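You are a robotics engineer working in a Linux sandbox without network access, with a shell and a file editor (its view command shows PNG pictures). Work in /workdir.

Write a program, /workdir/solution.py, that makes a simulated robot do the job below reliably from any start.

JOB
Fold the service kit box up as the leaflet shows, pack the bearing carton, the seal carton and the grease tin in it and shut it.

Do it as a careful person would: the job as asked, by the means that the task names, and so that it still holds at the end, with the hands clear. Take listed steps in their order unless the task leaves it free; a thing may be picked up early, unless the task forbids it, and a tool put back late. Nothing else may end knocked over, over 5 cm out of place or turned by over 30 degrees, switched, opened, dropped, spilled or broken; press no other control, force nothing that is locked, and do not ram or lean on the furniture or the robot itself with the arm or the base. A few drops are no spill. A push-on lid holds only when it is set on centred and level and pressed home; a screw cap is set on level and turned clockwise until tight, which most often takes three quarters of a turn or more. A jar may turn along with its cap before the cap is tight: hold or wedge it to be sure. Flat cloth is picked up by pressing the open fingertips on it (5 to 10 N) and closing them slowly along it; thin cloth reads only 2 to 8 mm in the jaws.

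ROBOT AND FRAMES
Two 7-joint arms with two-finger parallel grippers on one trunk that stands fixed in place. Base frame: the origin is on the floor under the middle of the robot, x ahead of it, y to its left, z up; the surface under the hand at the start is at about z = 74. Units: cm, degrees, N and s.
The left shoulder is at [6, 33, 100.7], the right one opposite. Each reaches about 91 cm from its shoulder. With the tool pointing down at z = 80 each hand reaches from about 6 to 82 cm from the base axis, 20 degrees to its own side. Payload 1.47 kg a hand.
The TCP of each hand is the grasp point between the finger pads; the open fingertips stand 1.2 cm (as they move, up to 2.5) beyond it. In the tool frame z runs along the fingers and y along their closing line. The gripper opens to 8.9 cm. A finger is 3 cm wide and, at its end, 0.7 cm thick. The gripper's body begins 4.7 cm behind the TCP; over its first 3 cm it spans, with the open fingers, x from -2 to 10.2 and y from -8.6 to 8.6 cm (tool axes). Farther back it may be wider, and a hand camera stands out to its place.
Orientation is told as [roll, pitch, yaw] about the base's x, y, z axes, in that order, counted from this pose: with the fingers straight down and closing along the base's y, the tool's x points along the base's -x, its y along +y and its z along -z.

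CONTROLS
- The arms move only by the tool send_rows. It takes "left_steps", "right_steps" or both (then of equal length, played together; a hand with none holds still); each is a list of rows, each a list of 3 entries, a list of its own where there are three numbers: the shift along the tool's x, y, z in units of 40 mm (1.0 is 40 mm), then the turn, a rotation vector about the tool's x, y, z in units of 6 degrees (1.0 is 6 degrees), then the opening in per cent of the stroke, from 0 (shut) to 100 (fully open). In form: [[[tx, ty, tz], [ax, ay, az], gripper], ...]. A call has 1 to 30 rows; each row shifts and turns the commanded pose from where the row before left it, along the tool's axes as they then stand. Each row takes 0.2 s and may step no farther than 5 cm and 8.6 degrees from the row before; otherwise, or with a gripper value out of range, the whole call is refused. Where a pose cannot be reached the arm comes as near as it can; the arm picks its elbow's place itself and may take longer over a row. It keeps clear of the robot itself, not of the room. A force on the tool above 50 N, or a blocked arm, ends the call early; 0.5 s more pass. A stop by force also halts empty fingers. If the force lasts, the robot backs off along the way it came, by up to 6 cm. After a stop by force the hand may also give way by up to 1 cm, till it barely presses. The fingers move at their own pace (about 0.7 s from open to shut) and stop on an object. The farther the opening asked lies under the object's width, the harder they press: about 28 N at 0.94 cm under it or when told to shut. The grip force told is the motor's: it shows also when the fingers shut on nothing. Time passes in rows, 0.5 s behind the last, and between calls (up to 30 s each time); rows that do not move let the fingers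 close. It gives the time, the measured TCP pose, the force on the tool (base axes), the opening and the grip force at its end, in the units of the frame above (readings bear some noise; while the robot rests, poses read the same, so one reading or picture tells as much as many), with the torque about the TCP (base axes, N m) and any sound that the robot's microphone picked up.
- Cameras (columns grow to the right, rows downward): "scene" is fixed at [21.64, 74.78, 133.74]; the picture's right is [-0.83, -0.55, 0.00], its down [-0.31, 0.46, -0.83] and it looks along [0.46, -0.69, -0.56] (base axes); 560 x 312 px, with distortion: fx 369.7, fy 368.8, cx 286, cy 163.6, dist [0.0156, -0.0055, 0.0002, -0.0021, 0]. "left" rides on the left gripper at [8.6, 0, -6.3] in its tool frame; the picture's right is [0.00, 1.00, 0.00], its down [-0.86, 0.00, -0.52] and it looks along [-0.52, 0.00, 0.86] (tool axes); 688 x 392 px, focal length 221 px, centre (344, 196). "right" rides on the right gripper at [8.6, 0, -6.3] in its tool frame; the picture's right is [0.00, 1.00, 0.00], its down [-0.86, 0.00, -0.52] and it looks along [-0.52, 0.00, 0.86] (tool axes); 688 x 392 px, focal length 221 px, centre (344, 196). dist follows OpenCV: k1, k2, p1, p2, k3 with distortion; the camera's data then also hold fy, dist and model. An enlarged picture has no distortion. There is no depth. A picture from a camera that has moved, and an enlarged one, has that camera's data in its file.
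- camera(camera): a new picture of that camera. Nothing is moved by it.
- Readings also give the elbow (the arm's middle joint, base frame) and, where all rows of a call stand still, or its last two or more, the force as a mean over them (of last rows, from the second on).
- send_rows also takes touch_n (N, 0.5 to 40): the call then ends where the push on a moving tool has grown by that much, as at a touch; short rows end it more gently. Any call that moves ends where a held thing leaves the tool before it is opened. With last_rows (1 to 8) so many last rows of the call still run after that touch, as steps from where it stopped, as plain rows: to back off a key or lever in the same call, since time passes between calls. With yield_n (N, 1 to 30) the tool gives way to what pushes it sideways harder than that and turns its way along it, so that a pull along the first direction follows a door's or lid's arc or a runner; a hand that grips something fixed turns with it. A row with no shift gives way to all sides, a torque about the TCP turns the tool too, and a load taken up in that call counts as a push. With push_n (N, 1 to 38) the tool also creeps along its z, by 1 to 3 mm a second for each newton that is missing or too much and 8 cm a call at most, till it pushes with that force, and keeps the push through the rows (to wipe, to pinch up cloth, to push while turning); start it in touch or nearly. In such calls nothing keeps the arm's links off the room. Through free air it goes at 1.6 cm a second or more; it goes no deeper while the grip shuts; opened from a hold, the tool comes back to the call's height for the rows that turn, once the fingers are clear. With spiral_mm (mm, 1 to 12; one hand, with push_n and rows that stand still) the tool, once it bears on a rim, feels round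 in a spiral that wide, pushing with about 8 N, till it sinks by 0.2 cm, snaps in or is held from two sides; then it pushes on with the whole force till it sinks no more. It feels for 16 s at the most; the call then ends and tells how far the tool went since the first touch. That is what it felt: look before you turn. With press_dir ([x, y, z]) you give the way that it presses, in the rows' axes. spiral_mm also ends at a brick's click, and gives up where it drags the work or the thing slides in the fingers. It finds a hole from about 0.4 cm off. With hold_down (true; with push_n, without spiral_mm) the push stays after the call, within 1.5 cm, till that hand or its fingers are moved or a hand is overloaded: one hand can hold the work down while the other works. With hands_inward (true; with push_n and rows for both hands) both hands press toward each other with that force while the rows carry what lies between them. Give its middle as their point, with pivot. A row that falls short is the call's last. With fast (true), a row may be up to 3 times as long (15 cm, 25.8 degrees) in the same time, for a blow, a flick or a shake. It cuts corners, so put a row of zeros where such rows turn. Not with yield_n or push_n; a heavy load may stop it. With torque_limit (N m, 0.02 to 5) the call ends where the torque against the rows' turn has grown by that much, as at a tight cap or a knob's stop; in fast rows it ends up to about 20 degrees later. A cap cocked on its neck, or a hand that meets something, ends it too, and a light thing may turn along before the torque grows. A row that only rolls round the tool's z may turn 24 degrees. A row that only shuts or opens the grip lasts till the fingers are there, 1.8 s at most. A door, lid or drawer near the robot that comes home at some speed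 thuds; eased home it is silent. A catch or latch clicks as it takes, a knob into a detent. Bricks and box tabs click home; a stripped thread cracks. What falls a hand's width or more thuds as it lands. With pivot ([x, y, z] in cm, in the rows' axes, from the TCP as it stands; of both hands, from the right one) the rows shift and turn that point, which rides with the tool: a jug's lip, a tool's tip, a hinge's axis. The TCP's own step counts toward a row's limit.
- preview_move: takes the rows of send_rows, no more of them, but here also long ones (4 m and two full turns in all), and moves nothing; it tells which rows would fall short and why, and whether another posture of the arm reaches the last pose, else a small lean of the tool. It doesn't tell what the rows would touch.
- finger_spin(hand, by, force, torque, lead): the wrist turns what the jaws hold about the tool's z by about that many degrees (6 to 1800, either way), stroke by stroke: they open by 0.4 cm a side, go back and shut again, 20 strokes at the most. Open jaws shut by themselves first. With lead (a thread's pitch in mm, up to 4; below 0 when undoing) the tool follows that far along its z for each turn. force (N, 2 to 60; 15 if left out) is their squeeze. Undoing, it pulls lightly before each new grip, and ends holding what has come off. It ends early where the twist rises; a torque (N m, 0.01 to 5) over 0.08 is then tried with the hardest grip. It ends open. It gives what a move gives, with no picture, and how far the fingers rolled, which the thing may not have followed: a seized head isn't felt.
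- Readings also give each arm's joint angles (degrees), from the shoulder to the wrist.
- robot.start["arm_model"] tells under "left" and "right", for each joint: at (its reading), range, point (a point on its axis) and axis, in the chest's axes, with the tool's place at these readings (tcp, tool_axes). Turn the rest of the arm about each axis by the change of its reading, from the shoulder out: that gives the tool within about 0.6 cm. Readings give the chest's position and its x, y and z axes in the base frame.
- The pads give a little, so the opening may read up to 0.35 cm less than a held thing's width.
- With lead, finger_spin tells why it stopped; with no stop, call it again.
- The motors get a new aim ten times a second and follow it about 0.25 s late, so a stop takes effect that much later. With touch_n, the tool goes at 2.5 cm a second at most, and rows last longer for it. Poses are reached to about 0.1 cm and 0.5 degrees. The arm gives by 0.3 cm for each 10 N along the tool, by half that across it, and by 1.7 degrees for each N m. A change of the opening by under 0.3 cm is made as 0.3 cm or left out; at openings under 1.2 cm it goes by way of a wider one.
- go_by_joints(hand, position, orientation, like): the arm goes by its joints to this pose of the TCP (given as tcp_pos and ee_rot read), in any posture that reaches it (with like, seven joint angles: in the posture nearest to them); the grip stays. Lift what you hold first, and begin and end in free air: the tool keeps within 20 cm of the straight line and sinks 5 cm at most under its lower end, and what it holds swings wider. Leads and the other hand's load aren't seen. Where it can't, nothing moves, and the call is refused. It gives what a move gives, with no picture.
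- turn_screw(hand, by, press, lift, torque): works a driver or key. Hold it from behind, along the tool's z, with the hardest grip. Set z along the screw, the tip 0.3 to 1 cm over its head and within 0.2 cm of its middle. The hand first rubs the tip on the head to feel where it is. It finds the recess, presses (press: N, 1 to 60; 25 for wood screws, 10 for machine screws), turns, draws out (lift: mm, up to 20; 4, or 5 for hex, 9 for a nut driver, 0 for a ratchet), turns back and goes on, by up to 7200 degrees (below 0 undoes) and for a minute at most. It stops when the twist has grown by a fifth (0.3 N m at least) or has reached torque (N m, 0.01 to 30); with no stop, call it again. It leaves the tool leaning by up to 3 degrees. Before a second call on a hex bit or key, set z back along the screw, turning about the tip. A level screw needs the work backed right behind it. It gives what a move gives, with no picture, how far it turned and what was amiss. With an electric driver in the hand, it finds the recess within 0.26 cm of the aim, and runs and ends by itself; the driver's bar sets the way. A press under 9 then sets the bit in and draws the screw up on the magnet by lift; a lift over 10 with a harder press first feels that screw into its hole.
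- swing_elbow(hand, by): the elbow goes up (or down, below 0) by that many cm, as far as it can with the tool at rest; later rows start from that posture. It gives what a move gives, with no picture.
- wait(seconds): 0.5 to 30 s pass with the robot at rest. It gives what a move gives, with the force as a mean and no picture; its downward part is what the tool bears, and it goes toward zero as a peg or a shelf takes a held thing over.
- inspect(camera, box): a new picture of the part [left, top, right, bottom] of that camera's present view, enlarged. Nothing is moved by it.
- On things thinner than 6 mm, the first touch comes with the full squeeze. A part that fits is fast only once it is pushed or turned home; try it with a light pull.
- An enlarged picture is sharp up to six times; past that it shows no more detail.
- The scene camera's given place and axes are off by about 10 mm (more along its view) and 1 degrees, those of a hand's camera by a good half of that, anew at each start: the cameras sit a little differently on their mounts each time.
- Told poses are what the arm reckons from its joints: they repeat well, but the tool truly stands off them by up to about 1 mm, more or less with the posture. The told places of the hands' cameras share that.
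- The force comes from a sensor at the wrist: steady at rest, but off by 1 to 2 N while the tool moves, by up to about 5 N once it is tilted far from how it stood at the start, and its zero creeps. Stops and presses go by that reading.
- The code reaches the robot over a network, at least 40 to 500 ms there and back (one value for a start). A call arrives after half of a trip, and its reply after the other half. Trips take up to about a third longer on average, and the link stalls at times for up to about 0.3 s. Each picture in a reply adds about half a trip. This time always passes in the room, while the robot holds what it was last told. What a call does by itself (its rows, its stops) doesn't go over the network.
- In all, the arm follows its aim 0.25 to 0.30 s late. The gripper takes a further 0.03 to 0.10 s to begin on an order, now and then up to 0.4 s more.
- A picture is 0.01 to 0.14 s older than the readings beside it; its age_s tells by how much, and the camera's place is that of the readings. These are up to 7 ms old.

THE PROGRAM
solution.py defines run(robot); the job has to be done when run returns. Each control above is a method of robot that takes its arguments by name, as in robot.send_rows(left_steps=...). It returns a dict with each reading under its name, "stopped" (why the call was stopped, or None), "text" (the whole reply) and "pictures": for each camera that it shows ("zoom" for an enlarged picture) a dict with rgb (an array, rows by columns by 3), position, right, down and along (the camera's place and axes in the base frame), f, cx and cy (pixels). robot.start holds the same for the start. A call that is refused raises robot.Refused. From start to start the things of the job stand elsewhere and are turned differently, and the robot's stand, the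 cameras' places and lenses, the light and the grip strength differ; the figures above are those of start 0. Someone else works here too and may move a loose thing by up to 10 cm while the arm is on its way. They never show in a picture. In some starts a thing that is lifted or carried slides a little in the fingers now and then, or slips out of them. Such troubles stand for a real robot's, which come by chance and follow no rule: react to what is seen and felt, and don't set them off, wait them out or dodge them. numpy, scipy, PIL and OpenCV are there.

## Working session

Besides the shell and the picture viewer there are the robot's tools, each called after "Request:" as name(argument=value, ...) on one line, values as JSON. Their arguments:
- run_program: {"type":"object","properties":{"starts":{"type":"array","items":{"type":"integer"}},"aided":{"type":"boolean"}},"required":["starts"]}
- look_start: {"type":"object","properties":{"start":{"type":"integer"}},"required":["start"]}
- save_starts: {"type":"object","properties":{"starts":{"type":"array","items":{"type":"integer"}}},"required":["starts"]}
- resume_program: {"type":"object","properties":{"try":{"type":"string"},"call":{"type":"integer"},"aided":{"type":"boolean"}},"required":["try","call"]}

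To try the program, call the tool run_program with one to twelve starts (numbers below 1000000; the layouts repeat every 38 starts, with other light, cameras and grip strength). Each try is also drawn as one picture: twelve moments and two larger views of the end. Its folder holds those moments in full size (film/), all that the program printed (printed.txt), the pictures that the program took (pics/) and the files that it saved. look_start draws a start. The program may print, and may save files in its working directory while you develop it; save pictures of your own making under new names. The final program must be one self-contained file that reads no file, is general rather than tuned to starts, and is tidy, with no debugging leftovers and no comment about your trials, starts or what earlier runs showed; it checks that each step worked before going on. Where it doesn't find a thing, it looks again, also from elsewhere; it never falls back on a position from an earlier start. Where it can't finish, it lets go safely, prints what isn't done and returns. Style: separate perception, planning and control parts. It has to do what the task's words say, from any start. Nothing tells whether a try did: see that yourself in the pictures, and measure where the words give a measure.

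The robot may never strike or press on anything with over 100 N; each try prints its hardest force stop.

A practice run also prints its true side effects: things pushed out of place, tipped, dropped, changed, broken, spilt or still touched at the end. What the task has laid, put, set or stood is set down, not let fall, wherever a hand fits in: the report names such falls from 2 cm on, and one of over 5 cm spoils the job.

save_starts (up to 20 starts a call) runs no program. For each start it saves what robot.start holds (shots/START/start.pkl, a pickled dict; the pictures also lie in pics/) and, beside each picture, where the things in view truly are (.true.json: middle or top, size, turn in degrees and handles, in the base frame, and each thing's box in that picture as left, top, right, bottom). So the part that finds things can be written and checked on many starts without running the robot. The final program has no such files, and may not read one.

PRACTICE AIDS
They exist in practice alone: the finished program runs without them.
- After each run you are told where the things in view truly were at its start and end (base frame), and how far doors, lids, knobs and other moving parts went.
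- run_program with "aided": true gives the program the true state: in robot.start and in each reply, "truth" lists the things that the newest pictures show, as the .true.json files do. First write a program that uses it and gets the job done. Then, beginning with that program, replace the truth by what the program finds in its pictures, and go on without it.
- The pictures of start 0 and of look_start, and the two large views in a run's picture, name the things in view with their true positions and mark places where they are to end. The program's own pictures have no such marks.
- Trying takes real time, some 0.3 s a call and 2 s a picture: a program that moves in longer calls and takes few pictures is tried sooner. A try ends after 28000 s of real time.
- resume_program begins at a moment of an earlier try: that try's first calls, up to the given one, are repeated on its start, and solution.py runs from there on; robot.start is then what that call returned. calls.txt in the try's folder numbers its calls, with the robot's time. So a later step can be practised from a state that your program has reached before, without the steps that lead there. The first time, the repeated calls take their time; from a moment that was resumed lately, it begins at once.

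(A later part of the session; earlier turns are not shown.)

```bash
cd /workdir && cat src/f_skill.py
```

```text
# ======================================================================
# Control: what the hands do to the box and the things
# ======================================================================

HOVER = TABLE + 12.0
SLIP = vec(0.1, 0.1, 1.5)


class Hands:
    """Both hands and their cameras. One hand works from the box's front end, the other from its lid end."""

    def __init__(self, robot):
        self.rig, self.eyes = Rig(robot), Eyes(robot)
        self.arms = list(self.rig.arms.values())
        self.front = self.back = self.bench = None

    @property
    def box(self):
        return self.eyes.box

    def other(self, arm):
        return self.front if arm is self.back else self.back

    # ------------------------------------------------------------------ looking

    def survey(self):
        """Find the blank, the things and the free table, from several places."""
        eyes = self.eyes
        pictures = list(eyes.pictures)
        for trial in range(3):
            if not eyes.find_blank(pictures):
                pictures = self.view_table(46 + 6 * trial, 22, (-1, 0))
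                eyes.find_blank(pictures)
            self.back, self.front = self.arms[::self.box.lid_side]
            for height, turned in ((28, False), (18, True)):
                for arm, v in ((self.front, -12), (self.back, 26)):
                    x, y, z = self.box.point(-5, v, height)
                    arm.travel(vec(np.clip(x, 36, 60), arm.side * max(arm.side * y, 8), z),
                               tool_axes(-UP, vec(0, arm.side, 0) if turned else vec(1, 0, 0)))
                pictures += eyes.take()
            if eyes.find_blank(pictures):
                break
            pictures = list(eyes.pictures)
        else:
            raise Trouble("the blank was not found")
        pictures += self.view_table(44, 36, (-1, 0))
        eyes.map_table(pictures)
        self.bench = Bench(eyes.clear, eyes.edge)

    def view_table(self, x, y, camera):
        """Pictures from high above both ends of the table."""
        for arm in self.arms:
            arm.let_go()
            arm.rise(TABLE + 28, STROKE)
            arm.travel(vec(x, arm.side * y, TABLE + 28), tool_axes(-UP, vec(camera[0], arm.side * camera[1], 0)))
        return self.eyes.take()

    def look(self, *scans):
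        """See with the free hands where the box lies now; if that fails, look again from above its ends."""
        free = [arm for arm in self.arms if not arm.way_out]
        for height in (None, 20, 28):
            for arm in free if height else ():
                self.park(arm, height)
            self.eyes.take([arm.hand for arm in free])
            if self.eyes.follow_box(scans):
                return
        raise Trouble("the box does not look as it should")

    def find(self, kind):
        """Where a thing lies now; if the newest pictures do not show it, look from elsewhere."""
        found = find_thing(kind, self.eyes.pictures)
        for view in ((44, 36, (-1, 0)), (46, 16, (0, 1)), (58, 30, (1, 0)), (58, 20, (-1, 0))):
            found = found or find_thing(kind, self.view_table(*view))
        if not found:
            raise Trouble(f"the {kind.name} was not found")
        self.eyes.things[kind.name] = found
        return found

    # ------------------------------------------------------------------ getting there

    def park(self, arm, height=20):
        """Wait beyond the hand's own end of the box, looking at it."""
        e = 1 if arm is self.back else -1
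        spot = vec(np.clip(self.box.origin[0], 38, 56), arm.side * max(24, arm.side * self.box.point(0, 6 + 26 * e)[1]), TABLE + height)
        arm.let_go()
        if np.linalg.norm(arm.aim[0] - spot) > 3 or arm.aim[1][1, 0] * arm.side < 0.95:
            arm.rise(HOVER + 2, STROKE)
            arm.travel(spot, tool_axes(-UP, vec(0, arm.side, 0)))

    def step_back(self, arm, v, height=15):
        """Draw a hand back over the middle line of the box, without turning it."""
        arm.let_go(6)
        lifted = vec(*arm.aim[0][:2], max(arm.aim[0][2], TABLE + 10))
        arm.follow([(lifted, arm.aim[1])] + between((lifted, arm.aim[1]), (self.box.point(0, v, height), arm.aim[1], 0.0)))

    def approach(self, arm, pose_at, height=HOVER):
        """Bring a hand over a pose at the box. Unless the box is held, look once more: it may have moved."""
        arm.let_go()
        for _ in range(3):
            position, axes, opening = pose_at(self.box)
            arm.rise(height, opening)
            arm.travel(vec(*position[:2], max(position[2] + 5, height)), axes)
            if not self.other(arm).way_out:
                self.look()
            pose = pose_at(self.box)
            if np.linalg.norm(pose[0] - position) < 2.5:
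                return pose
        raise Trouble("the box keeps moving")

    def hold(self, arm, spot, lean, newtons, camera=None):
        """Pin the card down at a spot with the shut fingertips."""
        if arm.duty == spot:
            return
        self.park(self.other(arm))
        pose = self.approach(arm, lambda box: pressing(box, spot, lean, camera or (0, np.sign(lean[1]))))
        arm.sweep(arm.line(raised(pose, 0.7), 5))
        arm.touch(-UP * 1.6)
        arm.press_down(newtons, self.box.point(*spot))
        arm.duty = spot
        self.look()

    def pinch(self, arm, pose_at, upright_at=None):
        """Take a wall between the fingers. pose_at(box, opening) gives the pose."""
        pose = self.approach(arm, lambda box: pose_at(box, 4.0), TABLE + 10)
        arm.sweep(arm.line(raised(pose, 3.5), 3) + between(raised(pose, 3.5), pose, rows=4))
        arm.way_out = [(upright_at or pose_at)(self.box, opening) for opening in (0.0, 0.0, 0.0, 1.0, 2.5, 4.0, 4.0)]
        arm.follow(arm.line(pose_at(self.box, 0.0), 6))
        if not 0.1 < arm.width < 1.5:
            raise Trouble("the wall is not between the fingers")

    # ------------------------------------------------------------------ moving the blank

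    def drag(self, goal):
        """Slide the box over the table under the fingertips of both hands."""
        u = np.clip(self.bench.edge + 4 - min(self.box.point(0, v)[0] for v in (-3, 20)), -5, 0)
        grips = {self.front: ((u, -3, CARD), (0, -0.25), (0, -1)), self.back: ((u, 20, CARD), (0, 0.25), (0, 1))}
        for arm in sorted(grips, key=lambda arm: arm.side * (arm.aim[0][1] - self.box.point(*grips[arm][0])[1])):
            position, axes, _ = pressing(self.box, *grips[arm])
            arm.rise(HOVER, 0.0)
            arm.travel(vec(*position[:2], HOVER), axes)
        before = self.box
        self.look()
        if np.abs(self.box.place - before.place).max() > 3:
            return
        box = self.box
        for arm, grip in grips.items():
            arm.sweep(arm.line(raised(pressing(box, *grip), 0.7), 4))
            arm.touch(-UP * 1.6)
        pressed = {arm: arm.loaded(arm.pose, 9 * UP, box.point(*grip[0])) for arm, grip in grips.items()}
        boxes = [box] * 2 + [box.at(place) for place in self.bench.slide(box, goal + np.clip(goal - box.place, -SLIP, SLIP))]

        def riding(pose, to):
            rotation = to.axes @ box.axes.T
            return (to.origin + rotation @ (pose[0] - box.origin), rotation @ pose[1]) + tuple(pose[2:])

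        stopped = self.rig.together({arm: [riding(pressed[arm], to) for to in boxes] for arm in grips})
        for arm in grips:
            arm.way_out = [raised(arm.aim, 0.5), raised(arm.aim, 1.0)]
            arm.let_go(12)
        if not stopped:
            self.eyes.box = box.at(goal)
        self.look()

    # ------------------------------------------------------------------ breaking a crease

    def heave(self, arm, push=9.0, end=45.0, tilt=4.0, opening=5.0, dip=0.08):
        """With the far side pinned, lever the whole blank up by its near edge, held by friction."""
        def crease_at(box):
            return Crease(box.point(SIDE_U, 0), box.direction(1, 0), box.direction(0, -1), 2 * SIDE_U + WALL)

        def finger(q):
            return crease.grip(q, -tilt, opening, -opening / 2)

        def arc(angle, give):
            along, across = vec(cos(angle), -sin(angle)), vec(sin(angle), cos(angle))
            q = crease.on(angle, length, CARD / 2 - corner - 0.01) + give * along - (0, dip * (angle == 0))
            return arm.loaded(finger(q), -crease.direction(push * along + 1.2 * min(1, angle / 12) * across), crease.point(q))

        def pushing(angle):
            return (unloaded - arm.force) @ crease.direction((cos(angle), -sin(angle)))

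        crease, corner = crease_at(self.box), TIP_THICKNESS * sin(tilt)
        length = crease.length
        self.approach(arm, lambda box: finger((-length - 0.5, 0)))
        arm.sweep(arm.line(finger((-length - 0.5, corner + 1)), 4))
        unloaded = arm.force
        arm.sweep(arm.line(finger((-length - 0.5, corner - 0.1)), 4))
        crease.origin[2] = arm.tip[2] - arm.width / 2 * sin(tilt) - corner
        for s in np.arange(-0.3, 1.0, 0.2):
            arm.sweep(arm.line(finger((s - length, corner - dip)), 2))
            if pushing(0) > 3:
                break
        crease.origin += crease.inward * (crease.section(arm.tip)[0] - arm.width / 2 * cos(tilt) + length)
        give = 0.0
        for _ in range(4):
            arm.sweep(arm.line(arc(0, give), 4))
            if abs(push - pushing(0)) < 1:
                break
            give += np.clip((push - pushing(0)) * 0.05, -0.3, 0.3)
        angles = np.r_[0, 1.5, 4, 7, 10, 13, 16, 20, np.arange(25, end, 5), end]
        for start, stop in zip(angles, angles[1:]):
            arm.sweep([arc(angle, give) for angle in np.linspace(start, stop, 7)[1:]])
            if pushing(stop) < 0.3:
                arm.shift(-crease.inward * 2.5 + UP * 2, 3)
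                return
            give += np.clip((push - pushing(stop)) * 0.04, -0.15, 0.15)
        way = [arc(angle, give * angle / end) for angle in np.linspace(end, 8, 24)[1:]]
        arm.follow(way + between(way[-1], (way[-1][0] - crease.inward * 2.5, way[-1][1]), rows=6))

    def tip_over(self, arm, name, degrees, lift=0.0):
        """With a panel pinned by the other hand, turn the pinched box about that panel's crease."""
        panel, start = PANELS[name], arm.aim
        centre, axis = self.box.point(*panel.hinge), np.cross(UP, self.box.direction(*panel.outward))

        def arc(first, last):
            return [raised(swung(start, centre, axis, angle), lift * sin(angle))
                    for angle in np.linspace(first, last, int(abs(last - first) / 2.2) + 2)[1:]]

        arm.follow(arc(0, degrees))
        reached = np.degrees(np.linalg.norm(rotvec(start[1].T @ arm.aim[1])))
        self.other(arm).let_go()
        arm.follow(arc(reached, 0))
        arm.let_go(7)

    # ------------------------------------------------------------------ folding

    def lift(self, arm, name, newtons, tilt=15.0, opening=7.0):
        """Raise a panel whose edge already stands off the table upright, on a slanted fingertip."""
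        crease, rest = crease_of(self.box, name), self.box.angles[name]
        length, face = crease.length, vec(-sin(tilt), cos(tilt))

        def finger(q):
            return crease.grip(q, -tilt, opening, -opening / 2)

        depth = min(1.0, (crease.on(rest, length)[1] - TIP_THICKNESS * sin(tilt) - 0.05) / cos(tilt))
        start = crease.on(rest, length) - face * depth - (0.7, 0)
        self.approach(arm, lambda box: finger(start))
        way = arm.line(finger(start + (0, 1.5)), 4) + between(finger(start + (0, 1.5)), finger(start), rows=3)
        for angle in np.r_[rest, rest, np.arange(rest + 3, 90, 4), 90]:
            late = np.clip((angle - 45) / (45 - tilt), 0, 1)
            slope = (tilt + 14) * (1 - late) + (90 - angle) * late
            force = newtons * min(1, (angle - rest + 1) / 12) / sin(slope + angle) * (1 + 0.15 * late)
            q = (crease.on(angle, length) - face * (depth * (1 - late) + 0.8 * late) if angle < 90 - tilt
                 else crease.on(angle, length - 0.8))
            way.append(arm.loaded(finger(q), -force * crease.direction((cos(slope), sin(slope))), crease.point(q)))
        arm.follow(way)
        arm.shift(-crease.inward * 3 + UP * 1.5, 3)

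    def overbend(self, arm, name, peak, newtons=0.0, seconds=0.0):
        """Fold a raised panel inward past upright, and if asked press it flat for a while."""
        crease, rest = crease_of(self.box, name), min(self.box.angles[name], 85)
        top = crease.length - 0.6
        start = crease.prod(crease.on(rest, top) - (1.0, 0))
        self.approach(arm, lambda box: start, TABLE + 8)
        way = [crease.prod(crease.on(angle, np.interp(angle, (110, 150), (top, top - 0.2))))
               for angle in np.r_[np.arange(rest, peak, 8), peak]]
        arm.sweep(arm.line(start, 4) + way)
        for _ in range(8):
            felt = arm.force[2]
            if not newtons or felt > newtons - 2:
                break
            there = vec(*way[-1][0][:2], arm.pose[0][2] - 0.25 * (felt < 12)), way[-1][1]
            arm.follow(arm.line(arm.loaded(there, min(newtons, felt + 14) * UP, arm.tip), 4))
        if seconds:
            self.rig.call("wait", seconds=seconds)
        arm.follow(arm.line(way[-1], 3) + way[::-1] + [start, raised(start, 3)])

    def fold_ear(self, arm, k, e, start, peak, back_to):
        """Sweep an ear inward from outside while the other hand has its side."""
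        first = self.approach(arm, lambda box: behind_ear(box, k, e, start, 1.2), TABLE + 10)
        arm.sweep(arm.line(raised(first, 3), 3) + between(raised(first, 3), first, rows=4))
        arm.follow([behind_ear(self.box, k, e, angle) for angle in np.r_[np.arange(start, peak, 8), peak]])
        last = behind_ear(self.box, k, e, back_to)
        arm.follow([behind_ear(self.box, k, e, angle) for angle in np.arange(peak, back_to, -10)]
                   + [raised(last, z) for z in (0, 1, 2, 3, 4)])

    def hook_front(self, arm, degrees):
        """Push the front wall upright and bend its upper part over the ears."""
        crease, rest = crease_of(self.box, "front wall"), self.box.angles["front wall"]
        start = crease.prod(crease.on(rest, 7.3) - (1.2, 0))
        self.approach(arm, lambda box: start)
        way = [crease.prod(crease.on(angle, 7.3)) for angle in np.r_[np.arange(rest, 90, 8), 90]]
        for angle in np.r_[np.arange(8, degrees, 8), degrees]:
            q = vec(0, WALL) + crease.on(90 + angle, 3.6)
            way.append(arm.loaded(crease.prod(q), -5 * crease.direction((cos(angle), -sin(angle))), crease.point(q)))
        arm.follow(arm.line(start, 4) + way)
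        arm.follow(way[-2::-2] + [start, raised(start, 3)])

    def roll_front(self, arm):
        """Hold the front wall up with one finger and roll the inner wall down inside with the other."""
        crease, angles = crease_of(self.box, "front wall"), self.box.angles
        rest, bent = angles["front wall"], np.clip(angles["wall top"] + angles["inner wall"] - 10, 25, 80)
        wide = 8.6 * vec(cos(58), sin(58))

        def inner(total):
            top = min(90, bent + 10 + (total - bent - 10) * 0.7)
            return vec(0, WALL) + WALL_TOP * vec(sin(top), cos(top)) + crease.on(90 + total, 3.0)

        outer = crease.on(rest, 3.2) - (1.0, 0)
        start = crease.span(outer, outer + wide)
        back = (start[0] - 7 * start[1][:, 2],) + start[1:]
        self.approach(arm, lambda box: back)
        way = [crease.span(crease.on(angle, 3.2), crease.on(angle, 3.2) + wide) for angle in np.linspace(rest, 90, 9)]
        arm.sweep(arm.line(back, 4) + between(back, start, rows=6) + way)
        arm.follow(arm.line(crease.span(crease.on(90, 3.2), inner(bent)), 6))
        arm.follow([crease.span((-0.15, min(np.interp(total, (bent, 90, 130), (3.3, 2.0, 1.6)), inner(total)[1])), inner(total))
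                    for total in np.arange(bent, 136, 5)])
        for s, z in ((3.2, 1.3), (2.9, 0.55), (2.4, 0.5), (2.0, 0.65), (1.6, 0.8), (1.2, 0.85), (0.8, 0.85), (0.3, 0.85)):
            arm.follow(arm.line(crease.span((-0.1, z), (s, z)), 3))
        arm.follow([crease.span((outer, 0.6), (s, 0.6)) for outer, s in ((-0.3, 1.3),) * 3 + ((-1.5, 2.5),) * 3])
        arm.shift(UP * 6)

    def seat_front(self, arm):
        """Press on the rolled wall till its tabs are in their slots; gives the height of its top."""
        crease = crease_of(self.box, "front wall")
        arm.sweep(arm.line(self.approach(arm, lambda box: crease.grip((0.6, 4.8))), 4))
        for z in np.arange(4.2, 2.6, -0.2):
            arm.follow(arm.line(crease.grip((0.6, z)), 2))
            if arm.force[2] > 21:
                break
        height = arm.tip[2] - TABLE
        arm.shift(UP * 6, 4)
        return height

    # ------------------------------------------------------------------ moving the things

    def transfer(self, kind, goal_at, goal_yaw=None):
        """Carry a thing low over the table to a goal and set it down; tells whether it stayed in the hand."""
        thing, width = self.find(kind), kind.width
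        others = [other for name, other in self.eyes.things.items() if name != kind.name]
        for _ in range(4):
            goal = goal_at(thing, others)
            arm, yaw, lean, way = plan_transfer(self.arms, self.bench, self.box, thing, others, goal, goal_yaw)
            if arm.side * self.other(arm).aim[0][1] > -20:
                self.park(self.other(arm))
            grab = holding(thing.foot, yaw, lean, width)
            arm.rise(HOVER + 5, STROKE)
            arm.travel(grab[0] + UP * 13, grab[1])
            self.eyes.take([arm.hand])
            before, thing = thing, self.find(kind)
            if np.linalg.norm(arm.aim[0] - grab[0] - UP * 13) < 0.5 and np.linalg.norm((thing.foot - before.foot)[:2]) < 1.5:
                break
        else:
            return False
        yaw += 0 if kind.round else wrap(thing.yaw - yaw, 90)
        floor = CARD * (outside(self.box.local(thing.foot), BLANK) < -2)
        foot, end_yaw = vec(*thing.foot[:2], TABLE + floor), yaw if goal_yaw is None else goal_yaw
        grab = holding(foot, yaw, lean, width)[:2]
        arm.sweep(arm.line(raised(grab, 3) + (width + 2,), 4))
        if arm.follow(arm.line(raised(grab, 0.1), 8), touch_n=6.0) or arm.follow([grab + (width - 0.6,)] * 5):
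            arm.shift(UP * 10)
            return False
        route = [holding(vec(*foot[:2], foot[2] + z), yaw, lean, width)[:2] for z in np.linspace(0.3, way[0][2] - foot[2], 4)]
        route += [holding(point, np.interp(i, (1, 8), (yaw, end_yaw)), lean, width)[:2] for i, point in enumerate(way)]
        route += [holding(way[-1], end_yaw, lean, width)[:2]] * 2
        route += between(route[-1], holding(goal + UP * 1.3, end_yaw, lean, width)[:2], rows=4)
        kept = abs(arm.width - width) < 0.5 and not arm.follow(route, heed_grip=True) and arm.width > width - 0.45
        arm.touch(-UP * (arm.tip[2] - TABLE - TIP_HALF_WIDTH * sin(lean) - 0.05), 2.5, 0.2)
        arm.follow([arm.aim + (width + 0.9,)] * 4)
        arm.shift(UP * 13, 5)
        return kept

    # ------------------------------------------------------------------ shutting

    def shut_lid(self):
        """Bring the lid over, tuck its flap in behind the front wall and press it down."""
        front, back = self.front, self.back
        self.park(back)
        rim = 0, -8.3, 4.1
        pose = self.approach(front, lambda box: tips_at(box.point(*rim), leaning(box, (0, -0.3), (0, -1)), 0.0, -0.9))
        front.sweep(front.line(raised(pose, 0.7), 4))
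        front.touch(-UP * 1.5)
        front.press_down(22, self.box.point(*rim))
        box = self.box
        wall, lid = box.angles["back wall"], max(box.angles["lid"], 0)

        def on_lid(angle):
            return behind_lid(box, 91, angle, 5, 25)

        def flap_pusher(v):
            return tips_at(box.point(0, v, 4.4), leaning(box, (0, 0), (0, -1)), 0.0, -TIP_HALF_WIDTH)

        first = behind_lid(box, wall, lid, 14, 55, 1.5)
        out = (first[0] - 5 * first[1][:, 2] + box.direction(0, 3),) + first[1:]
        back.rise(HOVER, 0.0)
        back.travel(*raised(out, 5)[:2])
        way = back.line(out) + between(out, first)
        way += [behind_lid(box, angle, lid, np.interp(angle, (40, 90), (14, 10)), 55) for angle in np.linspace(wall, 90, 20)]
        way += between(way[-1], behind_lid(box, 90, lid, 5, 55), rows=6)
        way += [behind_lid(box, 93, angle - 3, 5, np.interp(angle, (0, 60), (55, 25))) for angle in np.linspace(lid, 60, 20)]
        back.sweep(way)
        back.way_out = [raised(on_lid(60), 3)]
        front.let_go(0.1)
        front.shift(box.direction(0, -3.5))
        front.sweep(front.line(flap_pusher(-10.5)))
        back.sweep([on_lid(angle) for angle in np.linspace(60, 75, 6)])
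        front.sweep(front.line(flap_pusher(-7.0), 14))
        front.way_out = [raised(flap_pusher(-10), 1)]
        angle, v = 75, -7.0
        while back.tip[2] - TABLE > 5.2:
            if back.force[2] < 16 and angle < 105:
                angle += 4
                back.sweep([on_lid(angle)] * 3)
            elif v < -6.0:
                v, angle = v + 0.3, 77
                back.sweep([on_lid(angle)] * 3)
                front.sweep(front.line(flap_pusher(v), 3))
            else:
                raise Trouble("the flap does not go in")
        front.let_go(5)
        for angle in range(90, 112, 4):
            back.follow([on_lid(angle)] * 3)
            if back.force[2] > 12:
                break
        back.way_out = []
        back.shift(UP * 1.5, 6)

    def press_lid_home(self):
        """Press on the lid over its flap; gives the height at which it stands there."""
        arm = self.back
        pose = pressing(self.box, (0, -5, 6.5), (0, 0.3), (0, -1))
        arm.sweep(arm.line(pose, 5))
        arm.touch(-UP * 3.6, 8.0)
        height = arm.tip[2] - TABLE - TIP_HALF_WIDTH * abs(pose[1][2, 0])
        arm.shift(UP * 1.5, 4)
        return height
```

```bash
cd /workdir && cat src/g_job.py && cat dev/hooks.py
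```

```text
# ======================================================================
# The job: its steps, each checked and tried again
# ======================================================================

EFFORTS = (125, 0, 0), (138, 0, 0), (150, 0, 0), (150, 14, 3), (150, 28, 12), (150, 38, 28)


class Job(Hands):
    """Folding the box in the leaflet's order, packing it and shutting it."""

    def __init__(self, robot):
        super().__init__(robot)
        self.kept = 0.5
        self.ear_kept = None

    def steps(self):
        return [("find the blank", self.survey),
                ("fold the sides up", self.fold_sides),
                ("fold the ears in", self.fold_ears),
                ("roll the front wall over and lock it", self.fold_front),
                ("fold the wings and the flap", self.fold_lid_parts),
                ("fold the back wall", self.fold_back),
                ("pack the cartons and the tin", self.pack),
                ("shut the lid", self.shut)]

    def angle(self, name):
        return self.box.angles[name]

    def until(self, done, action, tries, what):
        """Repeat an action until its result is seen; after trouble, free the hands and look anew."""
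        for trial in range(tries):
            if done():
                return
            try:
                action(trial)
            except Trouble as trouble:
                print(f"{what}: {trouble}")
                self.stand_back()
                self.look(*[(name, -2, 130) for name in PANELS if name in what and "ear" not in what and name != "base"])
        if not done():
            raise Trouble(f"{what} did not work")

    def stand_back(self):
        for arm in sorted(self.arms, key=lambda arm: bool(arm.duty)):
            arm.let_go()
            arm.rise(HOVER + 2)
        for arm in self.arms:
            self.park(arm)

    def square_up(self, slack=(2.0, 2.5, 6.0)):
        """Have the box at the work place, with none of the things in the way."""
        def goal():
            return self.bench.work_place(self.box.lid_side)

        def boxes():
            return [self.box] + [self.box.at(place) for place in self.bench.slide(self.box, goal())]

        def in_the_way():
            swept = boxes()
            return [thing.kind for thing in self.eyes.things.values() if self.bench.in_the_way(thing.foot, swept)]

        def tidy(_):
            if in_the_way():
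                self.transfer(in_the_way()[0], lambda thing, others: self.bench.free_spot(thing, others, boxes()))
                self.stand_back()
                self.look()
                self.eyes.find_things(self.eyes.pictures)
            else:
                self.stand_back()
                self.drag(goal())

        for kind in KINDS:
            if kind.name not in self.eyes.things:
                self.find(kind)
        self.until(lambda: (np.abs(self.box.place - goal()) < slack).all() and not in_the_way(), tidy, 12, "making room")

    # ------------------------------------------------------------------ the panels

    def break_crease(self, name):
        """New creases are too stiff to be lifted: pin the panel and turn the rest of the box about it."""
        front, back = self.front, self.back
        k = -1 if "near" in name else 1
        if name == "far side":
            self.hold(back, (11, 1.5, CARD), (0, 0.35), 30)
            self.heave(front)
            self.step_back(front, -16)
            back.let_go()
        elif name == "near side":
            self.hold(back, (-11, 1.5, CARD), (0, 0.35), 30)
            self.pinch(front, lambda box, opening: astride_side(box, 1, -4, -20, opening))
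            self.tip_over(front, name, 36)
        elif name == "front wall":
            self.hold(front, (2, -10, CARD), (0, -0.6), 30)
            self.pinch(back, lambda box, opening: astride_side(box, -1, 3, 30, opening))
            self.tip_over(back, name, 48)
        elif name == "back wall":
            self.hold(back, (-1, 10.2, CARD), (0, 0.8), 24, (1, 0))
            self.pinch(front, lambda box, opening: astride_side(box, -1, -4, -35, opening))
            self.tip_over(front, name, 60)
        elif name == "flap":
            self.hold(back, (0, 29, CARD), (0, 0.35), 24, (1, 0))
            self.pinch(front, lambda box, opening: astride_side(box, -1, 0, -20, opening))
            self.tip_over(front, name, 43)
        else:
            self.hold(back, (10.5 * k, 20, CARD), (0.12 * k, 0.3), 24)
            self.pinch(front, lambda box, opening: astride_front(box, -k, opening))
            self.tip_over(front, name, 37, 0.6)
        self.stand_back()
        self.look((name, -2, 42))

    def hold_for(self, name):
        """Hold the box down with the hand that does not work on this panel; gives the one that does."""
        if "wing" in name or name == "flap":
            self.hold(self.front, (0, 15.5, CARD), (0, -0.45), 30)
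            return self.back
        self.hold(self.back, (0, 4, CARD), (0, 0.4), 30)
        return self.front

    def look_after(self, arm, *scans):
        self.step_back(arm, -11 if arm is self.front else 32)
        self.look(*scans)

    def raise_panel(self, name):
        """Bring a panel from flat to the slant at which it rests once it has been upright."""
        def advance(trial):
            if self.angle(name) < (7 if trial < 3 else 12):
                self.break_crease(name)
                return
            arm = self.hold_for(name)
            self.lift(arm, name, (2 if name == "front wall" else 4.5) + 0.7 * trial)
            self.look_after(arm, (name, 2, 74))

        self.until(lambda: self.angle(name) > 30, advance, 8, f"raising the {name}")

    def stand_up(self, name):
        """Overbend a panel, harder each time, till it rests upright."""
        self.raise_panel(name)
        if self.angle(name) < 70:
            self.kept = self.angle(name) / 90
        first = int(np.interp(self.kept, (0.5, 0.53, 0.58, 0.63, 0.68), (4.5, 3.5, 2.5, 1.5, 0.5))) - ("wing" in name)
        efforts = list(EFFORTS[max(first, 0):])
        ears = [(ear, -56, 8) for ear, panel in PANELS.items() if panel.parent == name]

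        def bend(_):
            arm = self.hold_for(name)
            self.overbend(arm, name, *efforts[0])
            efforts.pop(0)
            self.look_after(arm, (name, 34, 126), *ears)

        self.until(lambda: self.angle(name) > 88 or not efforts, bend, len(efforts) + 2, f"folding the {name}")
        if self.angle(name) < 78:
            raise Trouble(f"the {name} does not stay up")

    def fold_sides(self):
        self.square_up((0.7 if self.bench.edge > 37 else 1.2, 2.0, 3.0))
        for name in ("far side", "near side"):
            self.stand_up(name)

    def fold_ears(self):
        self.stand_back()
        self.look()
        self.square_up()
        self.ear_kept = 1.06 * self.kept
        for k, side in SIDES.items():
            for e, end in ENDS.items():
                name = f"{side} {end} ear"
                self.until(lambda: self.angle(name) > 64, lambda trial: self.turn_ear(k, e, name, trial), 4, f"folding the {name}")

    def turn_ear(self, k, e, name, trial):
        arm = self.back if e > 0 else self.front
        holder = self.other(arm)
        self.pinch(holder, lambda box, opening: astride_side(box, k, -2.5 * e, -22 * e, opening, EAR_LEAN),
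                   lambda box, opening: astride_side(box, k, -2.5 * e, -22 * e, opening, -1))
        self.eyes.box = self.box.folded({f"{SIDES[k]} side": 90 - EAR_LEAN})
        peak = min(80 / self.ear_kept + 8 * trial, 168)
        self.fold_ear(arm, k, e, -55 if self.angle(name) < 25 else 0, peak, 60)
        for hand in (arm, holder):
            self.step_back(hand, 17 if hand is self.back else -17, 13)
        self.look((f"{SIDES[k]} side", 70, 118))
        self.eyes.measure_ear(name)

    def fold_front(self):
        self.stand_back()
        self.look()
        self.square_up()
        self.raise_panel("front wall")
        self.locked = False
        self.until(lambda: self.locked, self.roll_and_lock, 6, "locking the front wall")

    def roll_and_lock(self, trial):
        arm = self.hold_for("front wall")
        if self.angle("front wall") < 75 and self.angle("wall top") + self.angle("inner wall") < 28:
            self.hook_front(arm, 105 + 8 * trial)
            self.look_after(arm, ("wall top", 0, 80), ("front wall", 22, 70))
            return
        if self.angle("front wall") < 75:
            self.roll_front(arm)
            self.eyes.box = self.box.folded({"wall top": 80, "inner wall": 98})
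            self.look_after(arm, ("front wall", 30, 94))
        if self.angle("front wall") < 75:
            self.eyes.box = self.box.folded({"wall top": 54})
            self.look(("inner wall", -4, 90), ("front wall", 30, 74))
            return
        clicks = self.rig.clicks
        height = self.seat_front(arm)
        self.eyes.box = self.box.folded({"wall top": 90, "inner wall": 89})
        self.look_after(arm, ("front wall", 30, 94))
        self.locked = self.angle("front wall") > 82 and (self.rig.clicks > clicks or height < 4.2)

    def fold_lid_parts(self):
        self.stand_back()
        self.look()
        self.square_up()
        for name in ("near wing", "far wing", "flap"):
            self.until(lambda: self.angle(name) > 7, lambda _: self.break_crease(name), 3, f"breaking the {name}")
        for name in ("near wing", "far wing"):
            self.stand_up(name)
        self.raise_panel("flap")

    def fold_back(self):
        self.stand_back()
        self.look()
        self.square_up()
        self.until(lambda: self.angle("back wall") > 12, lambda _: self.break_crease("back wall"), 3, "breaking the back wall")

    # ------------------------------------------------------------------ packing and shutting

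    def packed(self, kind):
        thing = self.eyes.things[kind.name]
        return (outside(self.box.local(thing.corners()), ((-7.6, -6.9), (7.6, 7.7))) < 0).all()

    def pack(self):
        def put_in(_):
            kind = next(kind for kind in KINDS if not self.packed(kind))
            self.transfer(kind, lambda thing, others: self.box.point(*SLOTS[kind.name], CARD), self.box.place[2])
            self.stand_back()
            self.step_back(self.front, -6, 20)
            self.look()
            for kind in KINDS:
                self.find(kind)

        self.until(lambda: all(map(self.packed, KINDS)), put_in, 9, "packing")

    def shut(self):
        heights = [99.0]

        def close(_):
            self.shut_lid()
            heights.append(self.press_lid_home())
            self.eyes.box = self.box.folded({"back wall": 90, "lid": 92, "flap": 87})
            self.stand_back()
            self.look(("lid", 0, 96), ("back wall", 30, 94))

        self.until(lambda: heights[-1] < 4.4 and self.angle("back wall") + self.angle("lid") > 165,
                   close, 3, "shutting the lid and the back wall")


def run(robot):
    job = Job(robot)
    steps = job.steps()
    try:
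        while steps:
            steps[0][1]()
            steps.pop(0)
        print("The box is folded, packed and shut.")
    except (Trouble, robot.Refused) as trouble:
        print(f"Stopped: {trouble}. Not done: {'; '.join(name for name, _ in steps)}.")
        for arm in job.arms:
            arm.let_go()
            arm.rise(HOVER + 2)


# ---------------------------------------------------------------- dev only
import time as _time, pickle as _pickle, copy as _copy, zlib as _zlib
_T = {}
_print = print; _out = open('dev.txt', 'w')
def print(*a):
    t = ' '.join(map(str, a)); _out.write(t + '\n'); _out.flush()
    if not re.match(r' *(look@\d+  |==|ear |!!@\d+ heard: click|STOP@.*left the tool|(drag|heave|tip_over|lift|overbend|fold_ear|hook_front|roll_front|seat_front|shut_lid|press_lid_home)@|transfer.*True|survey)', t): _print(t[:150])
_AB = {'far side':'fS','near side':'nS','far front ear':'fFE','near front ear':'nFE','far back ear':'fBE','near back ear':'nBE','front wall':'FW','wall top':'WT','inner wall':'IW','back wall':'BW','lid':'LID','far wing':'fW','near wing':'nW','flap':'FL'}
_J = []
def _note(reply):
    for t in reply.get('truth') or []:
        _T[t['name'].replace('service kit box', '').strip()] = t
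def _tname(n, ls):
    far, near = ('right', 'left') if ls > 0 else ('left', 'right')
    return n.replace('far', far).replace('near', near).replace('wing', 'lid wing').replace('flap', 'lid flap')
def _tplace(ls):
    if '' not in _T: return None
    A = [(0, 0)]; B = [_T['']['centre'][:2]]
    for n, p in {'back wall': (0, 8.15), 'front wall': (0, -8.15), 'left side': (-9.15, 0), 'right side': (9.15, 0)}.items():
        if n in _T and np.linalg.norm(np.array(_T[n]['pivot'][:2]) - B[0]) - np.hypot(*p) < 0.15: A.append(p); B.append(_T[n]['pivot'][:2])
    A = np.array(A, float); B = np.array(B, float); A0 = A - A.mean(0); B0 = B - B.mean(0)
    a = np.degrees(np.arctan2((A0[:, 0] * B0[:, 1] - A0[:, 1] * B0[:, 0]).sum(), (A0 * B0).sum())) if len(A) > 2 else _T['']['yaw']
    c = B.mean(0) - turn(UP, a)[:2, :2] @ A.mean(0)
    return vec(c[0], c[1], wrap(a, 180))
def _true(n):
    t = _T.get(_tname(n, _J[0].box.lid_side)); return t['now'] if t else float('nan')
def _state(names=None):
    return ' '.join(f"{_AB[n]}={_true(n):.0f}" for n in (names or _AB) if names or abs(_true(n)) > 2) if _T else ''
class _Spy:
    def __init__(s, robot): s._r = robot; s.start = robot.start; s.Refused = robot.Refused; s.n = N0; s.m = 0; s.log = open('log.txt', 'w'); _note(robot.start)
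    def __getattr__(s, c):
        def call(**k):
            try: r = getattr(s._r, c)(**k)
            except s._r.Refused as e:
                print('   REFUSED', c, k.get('hand'), str(e)[:150]); raise
            s.n += 1; _note(r); s.m += c == 'camera'
            if c != 'camera':
                hs = [h for h in HANDS if h + '_steps' in k or k.get('hand') == h]
                s.log.write(f"{s.n} t={r.get('t')} {c} {[(h, len(k.get(h + '_steps', ()))) for h in hs]} {[(a, b) for a, b in k.items() if a in ('touch_n', 'push_n', 'seconds')]} {(r.get('stopped') or '')[:70]}\n"
                            + ''.join(f"      {h[0]} p={r.get(h + '_tcp_pos')} r={r.get(h + '_ee_rot')} F={r.get(h + '_contact_force')} w={r.get(h + '_width')}\n" for h in HANDS)
                            + (f"      {_tplace(_J[0].box.lid_side).round(2)} {_state()}\n" if _T and _J and _J[0].box else '')); s.log.flush()
            if r.get('stopped') and 'touch_n' not in k: print(f'   STOP@{s.n}', r['stopped'][:110])
            for l in r['text'].split('\n'):
                if re.search('short by|heard:', l): print(f'   !!@{s.n}', l[:130])
            return r
        return call
def _wrap(cls, name, after):
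    plain = getattr(cls, name)
    def f(self, *a, **k):
        out = plain(self, *a, **k); after(self, out, *a, **k); return out
    setattr(cls, name, f)
def _dump():
    j = _J[0]; b = j.box
    return dict(place=b.place, ls=b.lid_side, angles=b.angles, mounts=j.eyes.mounts, things={n: (t.foot, t.yaw) for n, t in j.eyes.things.items()}, clear=_zlib.compress(np.packbits(j.eyes.clear).tobytes()), edge=j.eyes.edge,
                arms={a.hand: (a.aim, a.opening, a.way_out, a.duty) for a in j.arms}, job={k: v for k, v in vars(j).items() if isinstance(v, (int, float, bool, np.floating))})
def _looked(eyes, ok, scans=()):
    b = eyes.box; tp = _tplace(b.lid_side); big = []
    for n, ab in _AB.items():
        t = _true(n); e = b.angles[n]
        if n in [s[0] for s in scans] or (abs(e - t) > 4 and 'ear' not in n): big.append(f"{ab}={e:.0f}" + (f"/{t:.0f}" if _T else ''))
    err = b.place - tp if tp is not None else b.place
    if not ok or big or np.abs(err[:2]).max() > 0.15 and _T:
        print(f"  look@{eyes.robot.n}", '' if ok else 'BAD', eyes.agreement, err.round(2), *big)
    _pickle.dump((b.place, b.lid_side, b.angles, eyes.mounts, {n: (t.foot, t.yaw) for n, t in eyes.things.items()}, tp, {n: _true(n) for n in _AB}, scans, len(eyes.pictures), eyes.robot.m, _dump()), open(f'look{eyes.robot.n:04d}.pkl', 'wb'))
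_wrap(Eyes, 'follow_box', _looked)
_wrap(Eyes, 'measure_ear', lambda e, o, n: print(f"  ear {_AB[n]}={e.box.angles[n]:.0f}/{_true(n):.0f}"))
def _surveyed(j, o):
    tp = _tplace(j.box.lid_side)
    print('survey', j.box.place.round(1), j.box.lid_side, None if tp is None else (j.box.place - tp).round(2), 'edge', j.eyes.edge, 'goal', j.bench.work_place(j.box.lid_side), *[m.round(2) for m in j.eyes.mounts.values()],
          *[(n[0], (t.foot[:2] - (_T[n]['centre'][:2] if n in _T else 0)).round(1)) for n, t in j.eyes.things.items()])
    _pickle.dump((j.eyes.clear, j.eyes.edge), open('table.pkl', 'wb'))
_wrap(Hands, 'survey', _surveyed)
for _n in ('drag', 'heave', 'tip_over', 'lift', 'overbend', 'fold_ear', 'hook_front', 'roll_front', 'seat_front', 'transfer', 'shut_lid', 'press_lid_home'):
    def _said(j, out, *a, _n=_n, **k):
        args = [(_AB.get(x, x) if isinstance(x, str) else x.name[0] if isinstance(x, Kind) else round(float(x))) for x in a if isinstance(x, (str, int, float, Kind))]
        print(f"{_n}@{j.eyes.robot.n}", *args, '' if out is None else out if isinstance(out, (bool, np.bool_)) else round(out, 2), '|', _state([x for x in a if isinstance(x, str)]) if _n != 'transfer' else '', j.box.place.round(1) if _n == 'drag' else '')
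    _wrap(Hands, _n, _said)
_run = run
def run(robot):
    _init = Job.__init__; _steps = Job.steps
    def init(j, r):
        _init(j, r); _J[:] = [j]
        if RESUME:
            d = _pickle.loads(bytes.fromhex(RESUME)); ls = d['ls']
            j.eyes.box = Box(d['place'], ls, d['angles'])
            for h in HANDS: j.eyes.mounts[h][:] = d['mounts'][h]
            j.eyes.things = {k.name: Thing(k, *d['things'][k.name]) for k in KINDS if k.name in d['things']}
            j.eyes.clear = np.unpackbits(np.frombuffer(_zlib.decompress(d['clear']), np.uint8)).reshape(Ground.SHAPE) > 0; j.eyes.edge = d['edge']
            j.bench = Bench(j.eyes.clear, j.eyes.edge); j.back, j.front = j.arms[::ls]
            for a in j.arms: a.aim, a.opening, a.way_out, a.duty = d['arms'][a.hand]
            vars(j).update(d['job'])
            SETUP(j)
    def steps(j):
        def timed(name, f):
            def g():
                print(f'== {name} @{j.eyes.robot.n} t={j.rig.reading.get("t")}'); f()
            return name, g
        return [timed(*s) for s in _steps(j)[FIRST:LAST]]
    Job.__init__ = init; Job.steps = steps
    if RESUME:
        robot.start.update({k: v for k, v in MODEL.items() if k not in robot.start})
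        if not all(h in robot.start.get('pictures', {}) for h in HANDS):
            robot.start['pictures'] = {h: dict(position=(0, 0, 0), right=(1, 0, 0), down=(0, 1, 0), along=(0, 0, 1), f=221, cx=344, cy=196, rgb=np.zeros((392, 688, 3))) for h in HANDS}
    _run(_Spy(robot)); print('end', _state(), 'cpu', round(_time.process_time()))
RESUME = None; N0 = 0; FIRST = 0; LAST = 99; SETUP = lambda j: None
```

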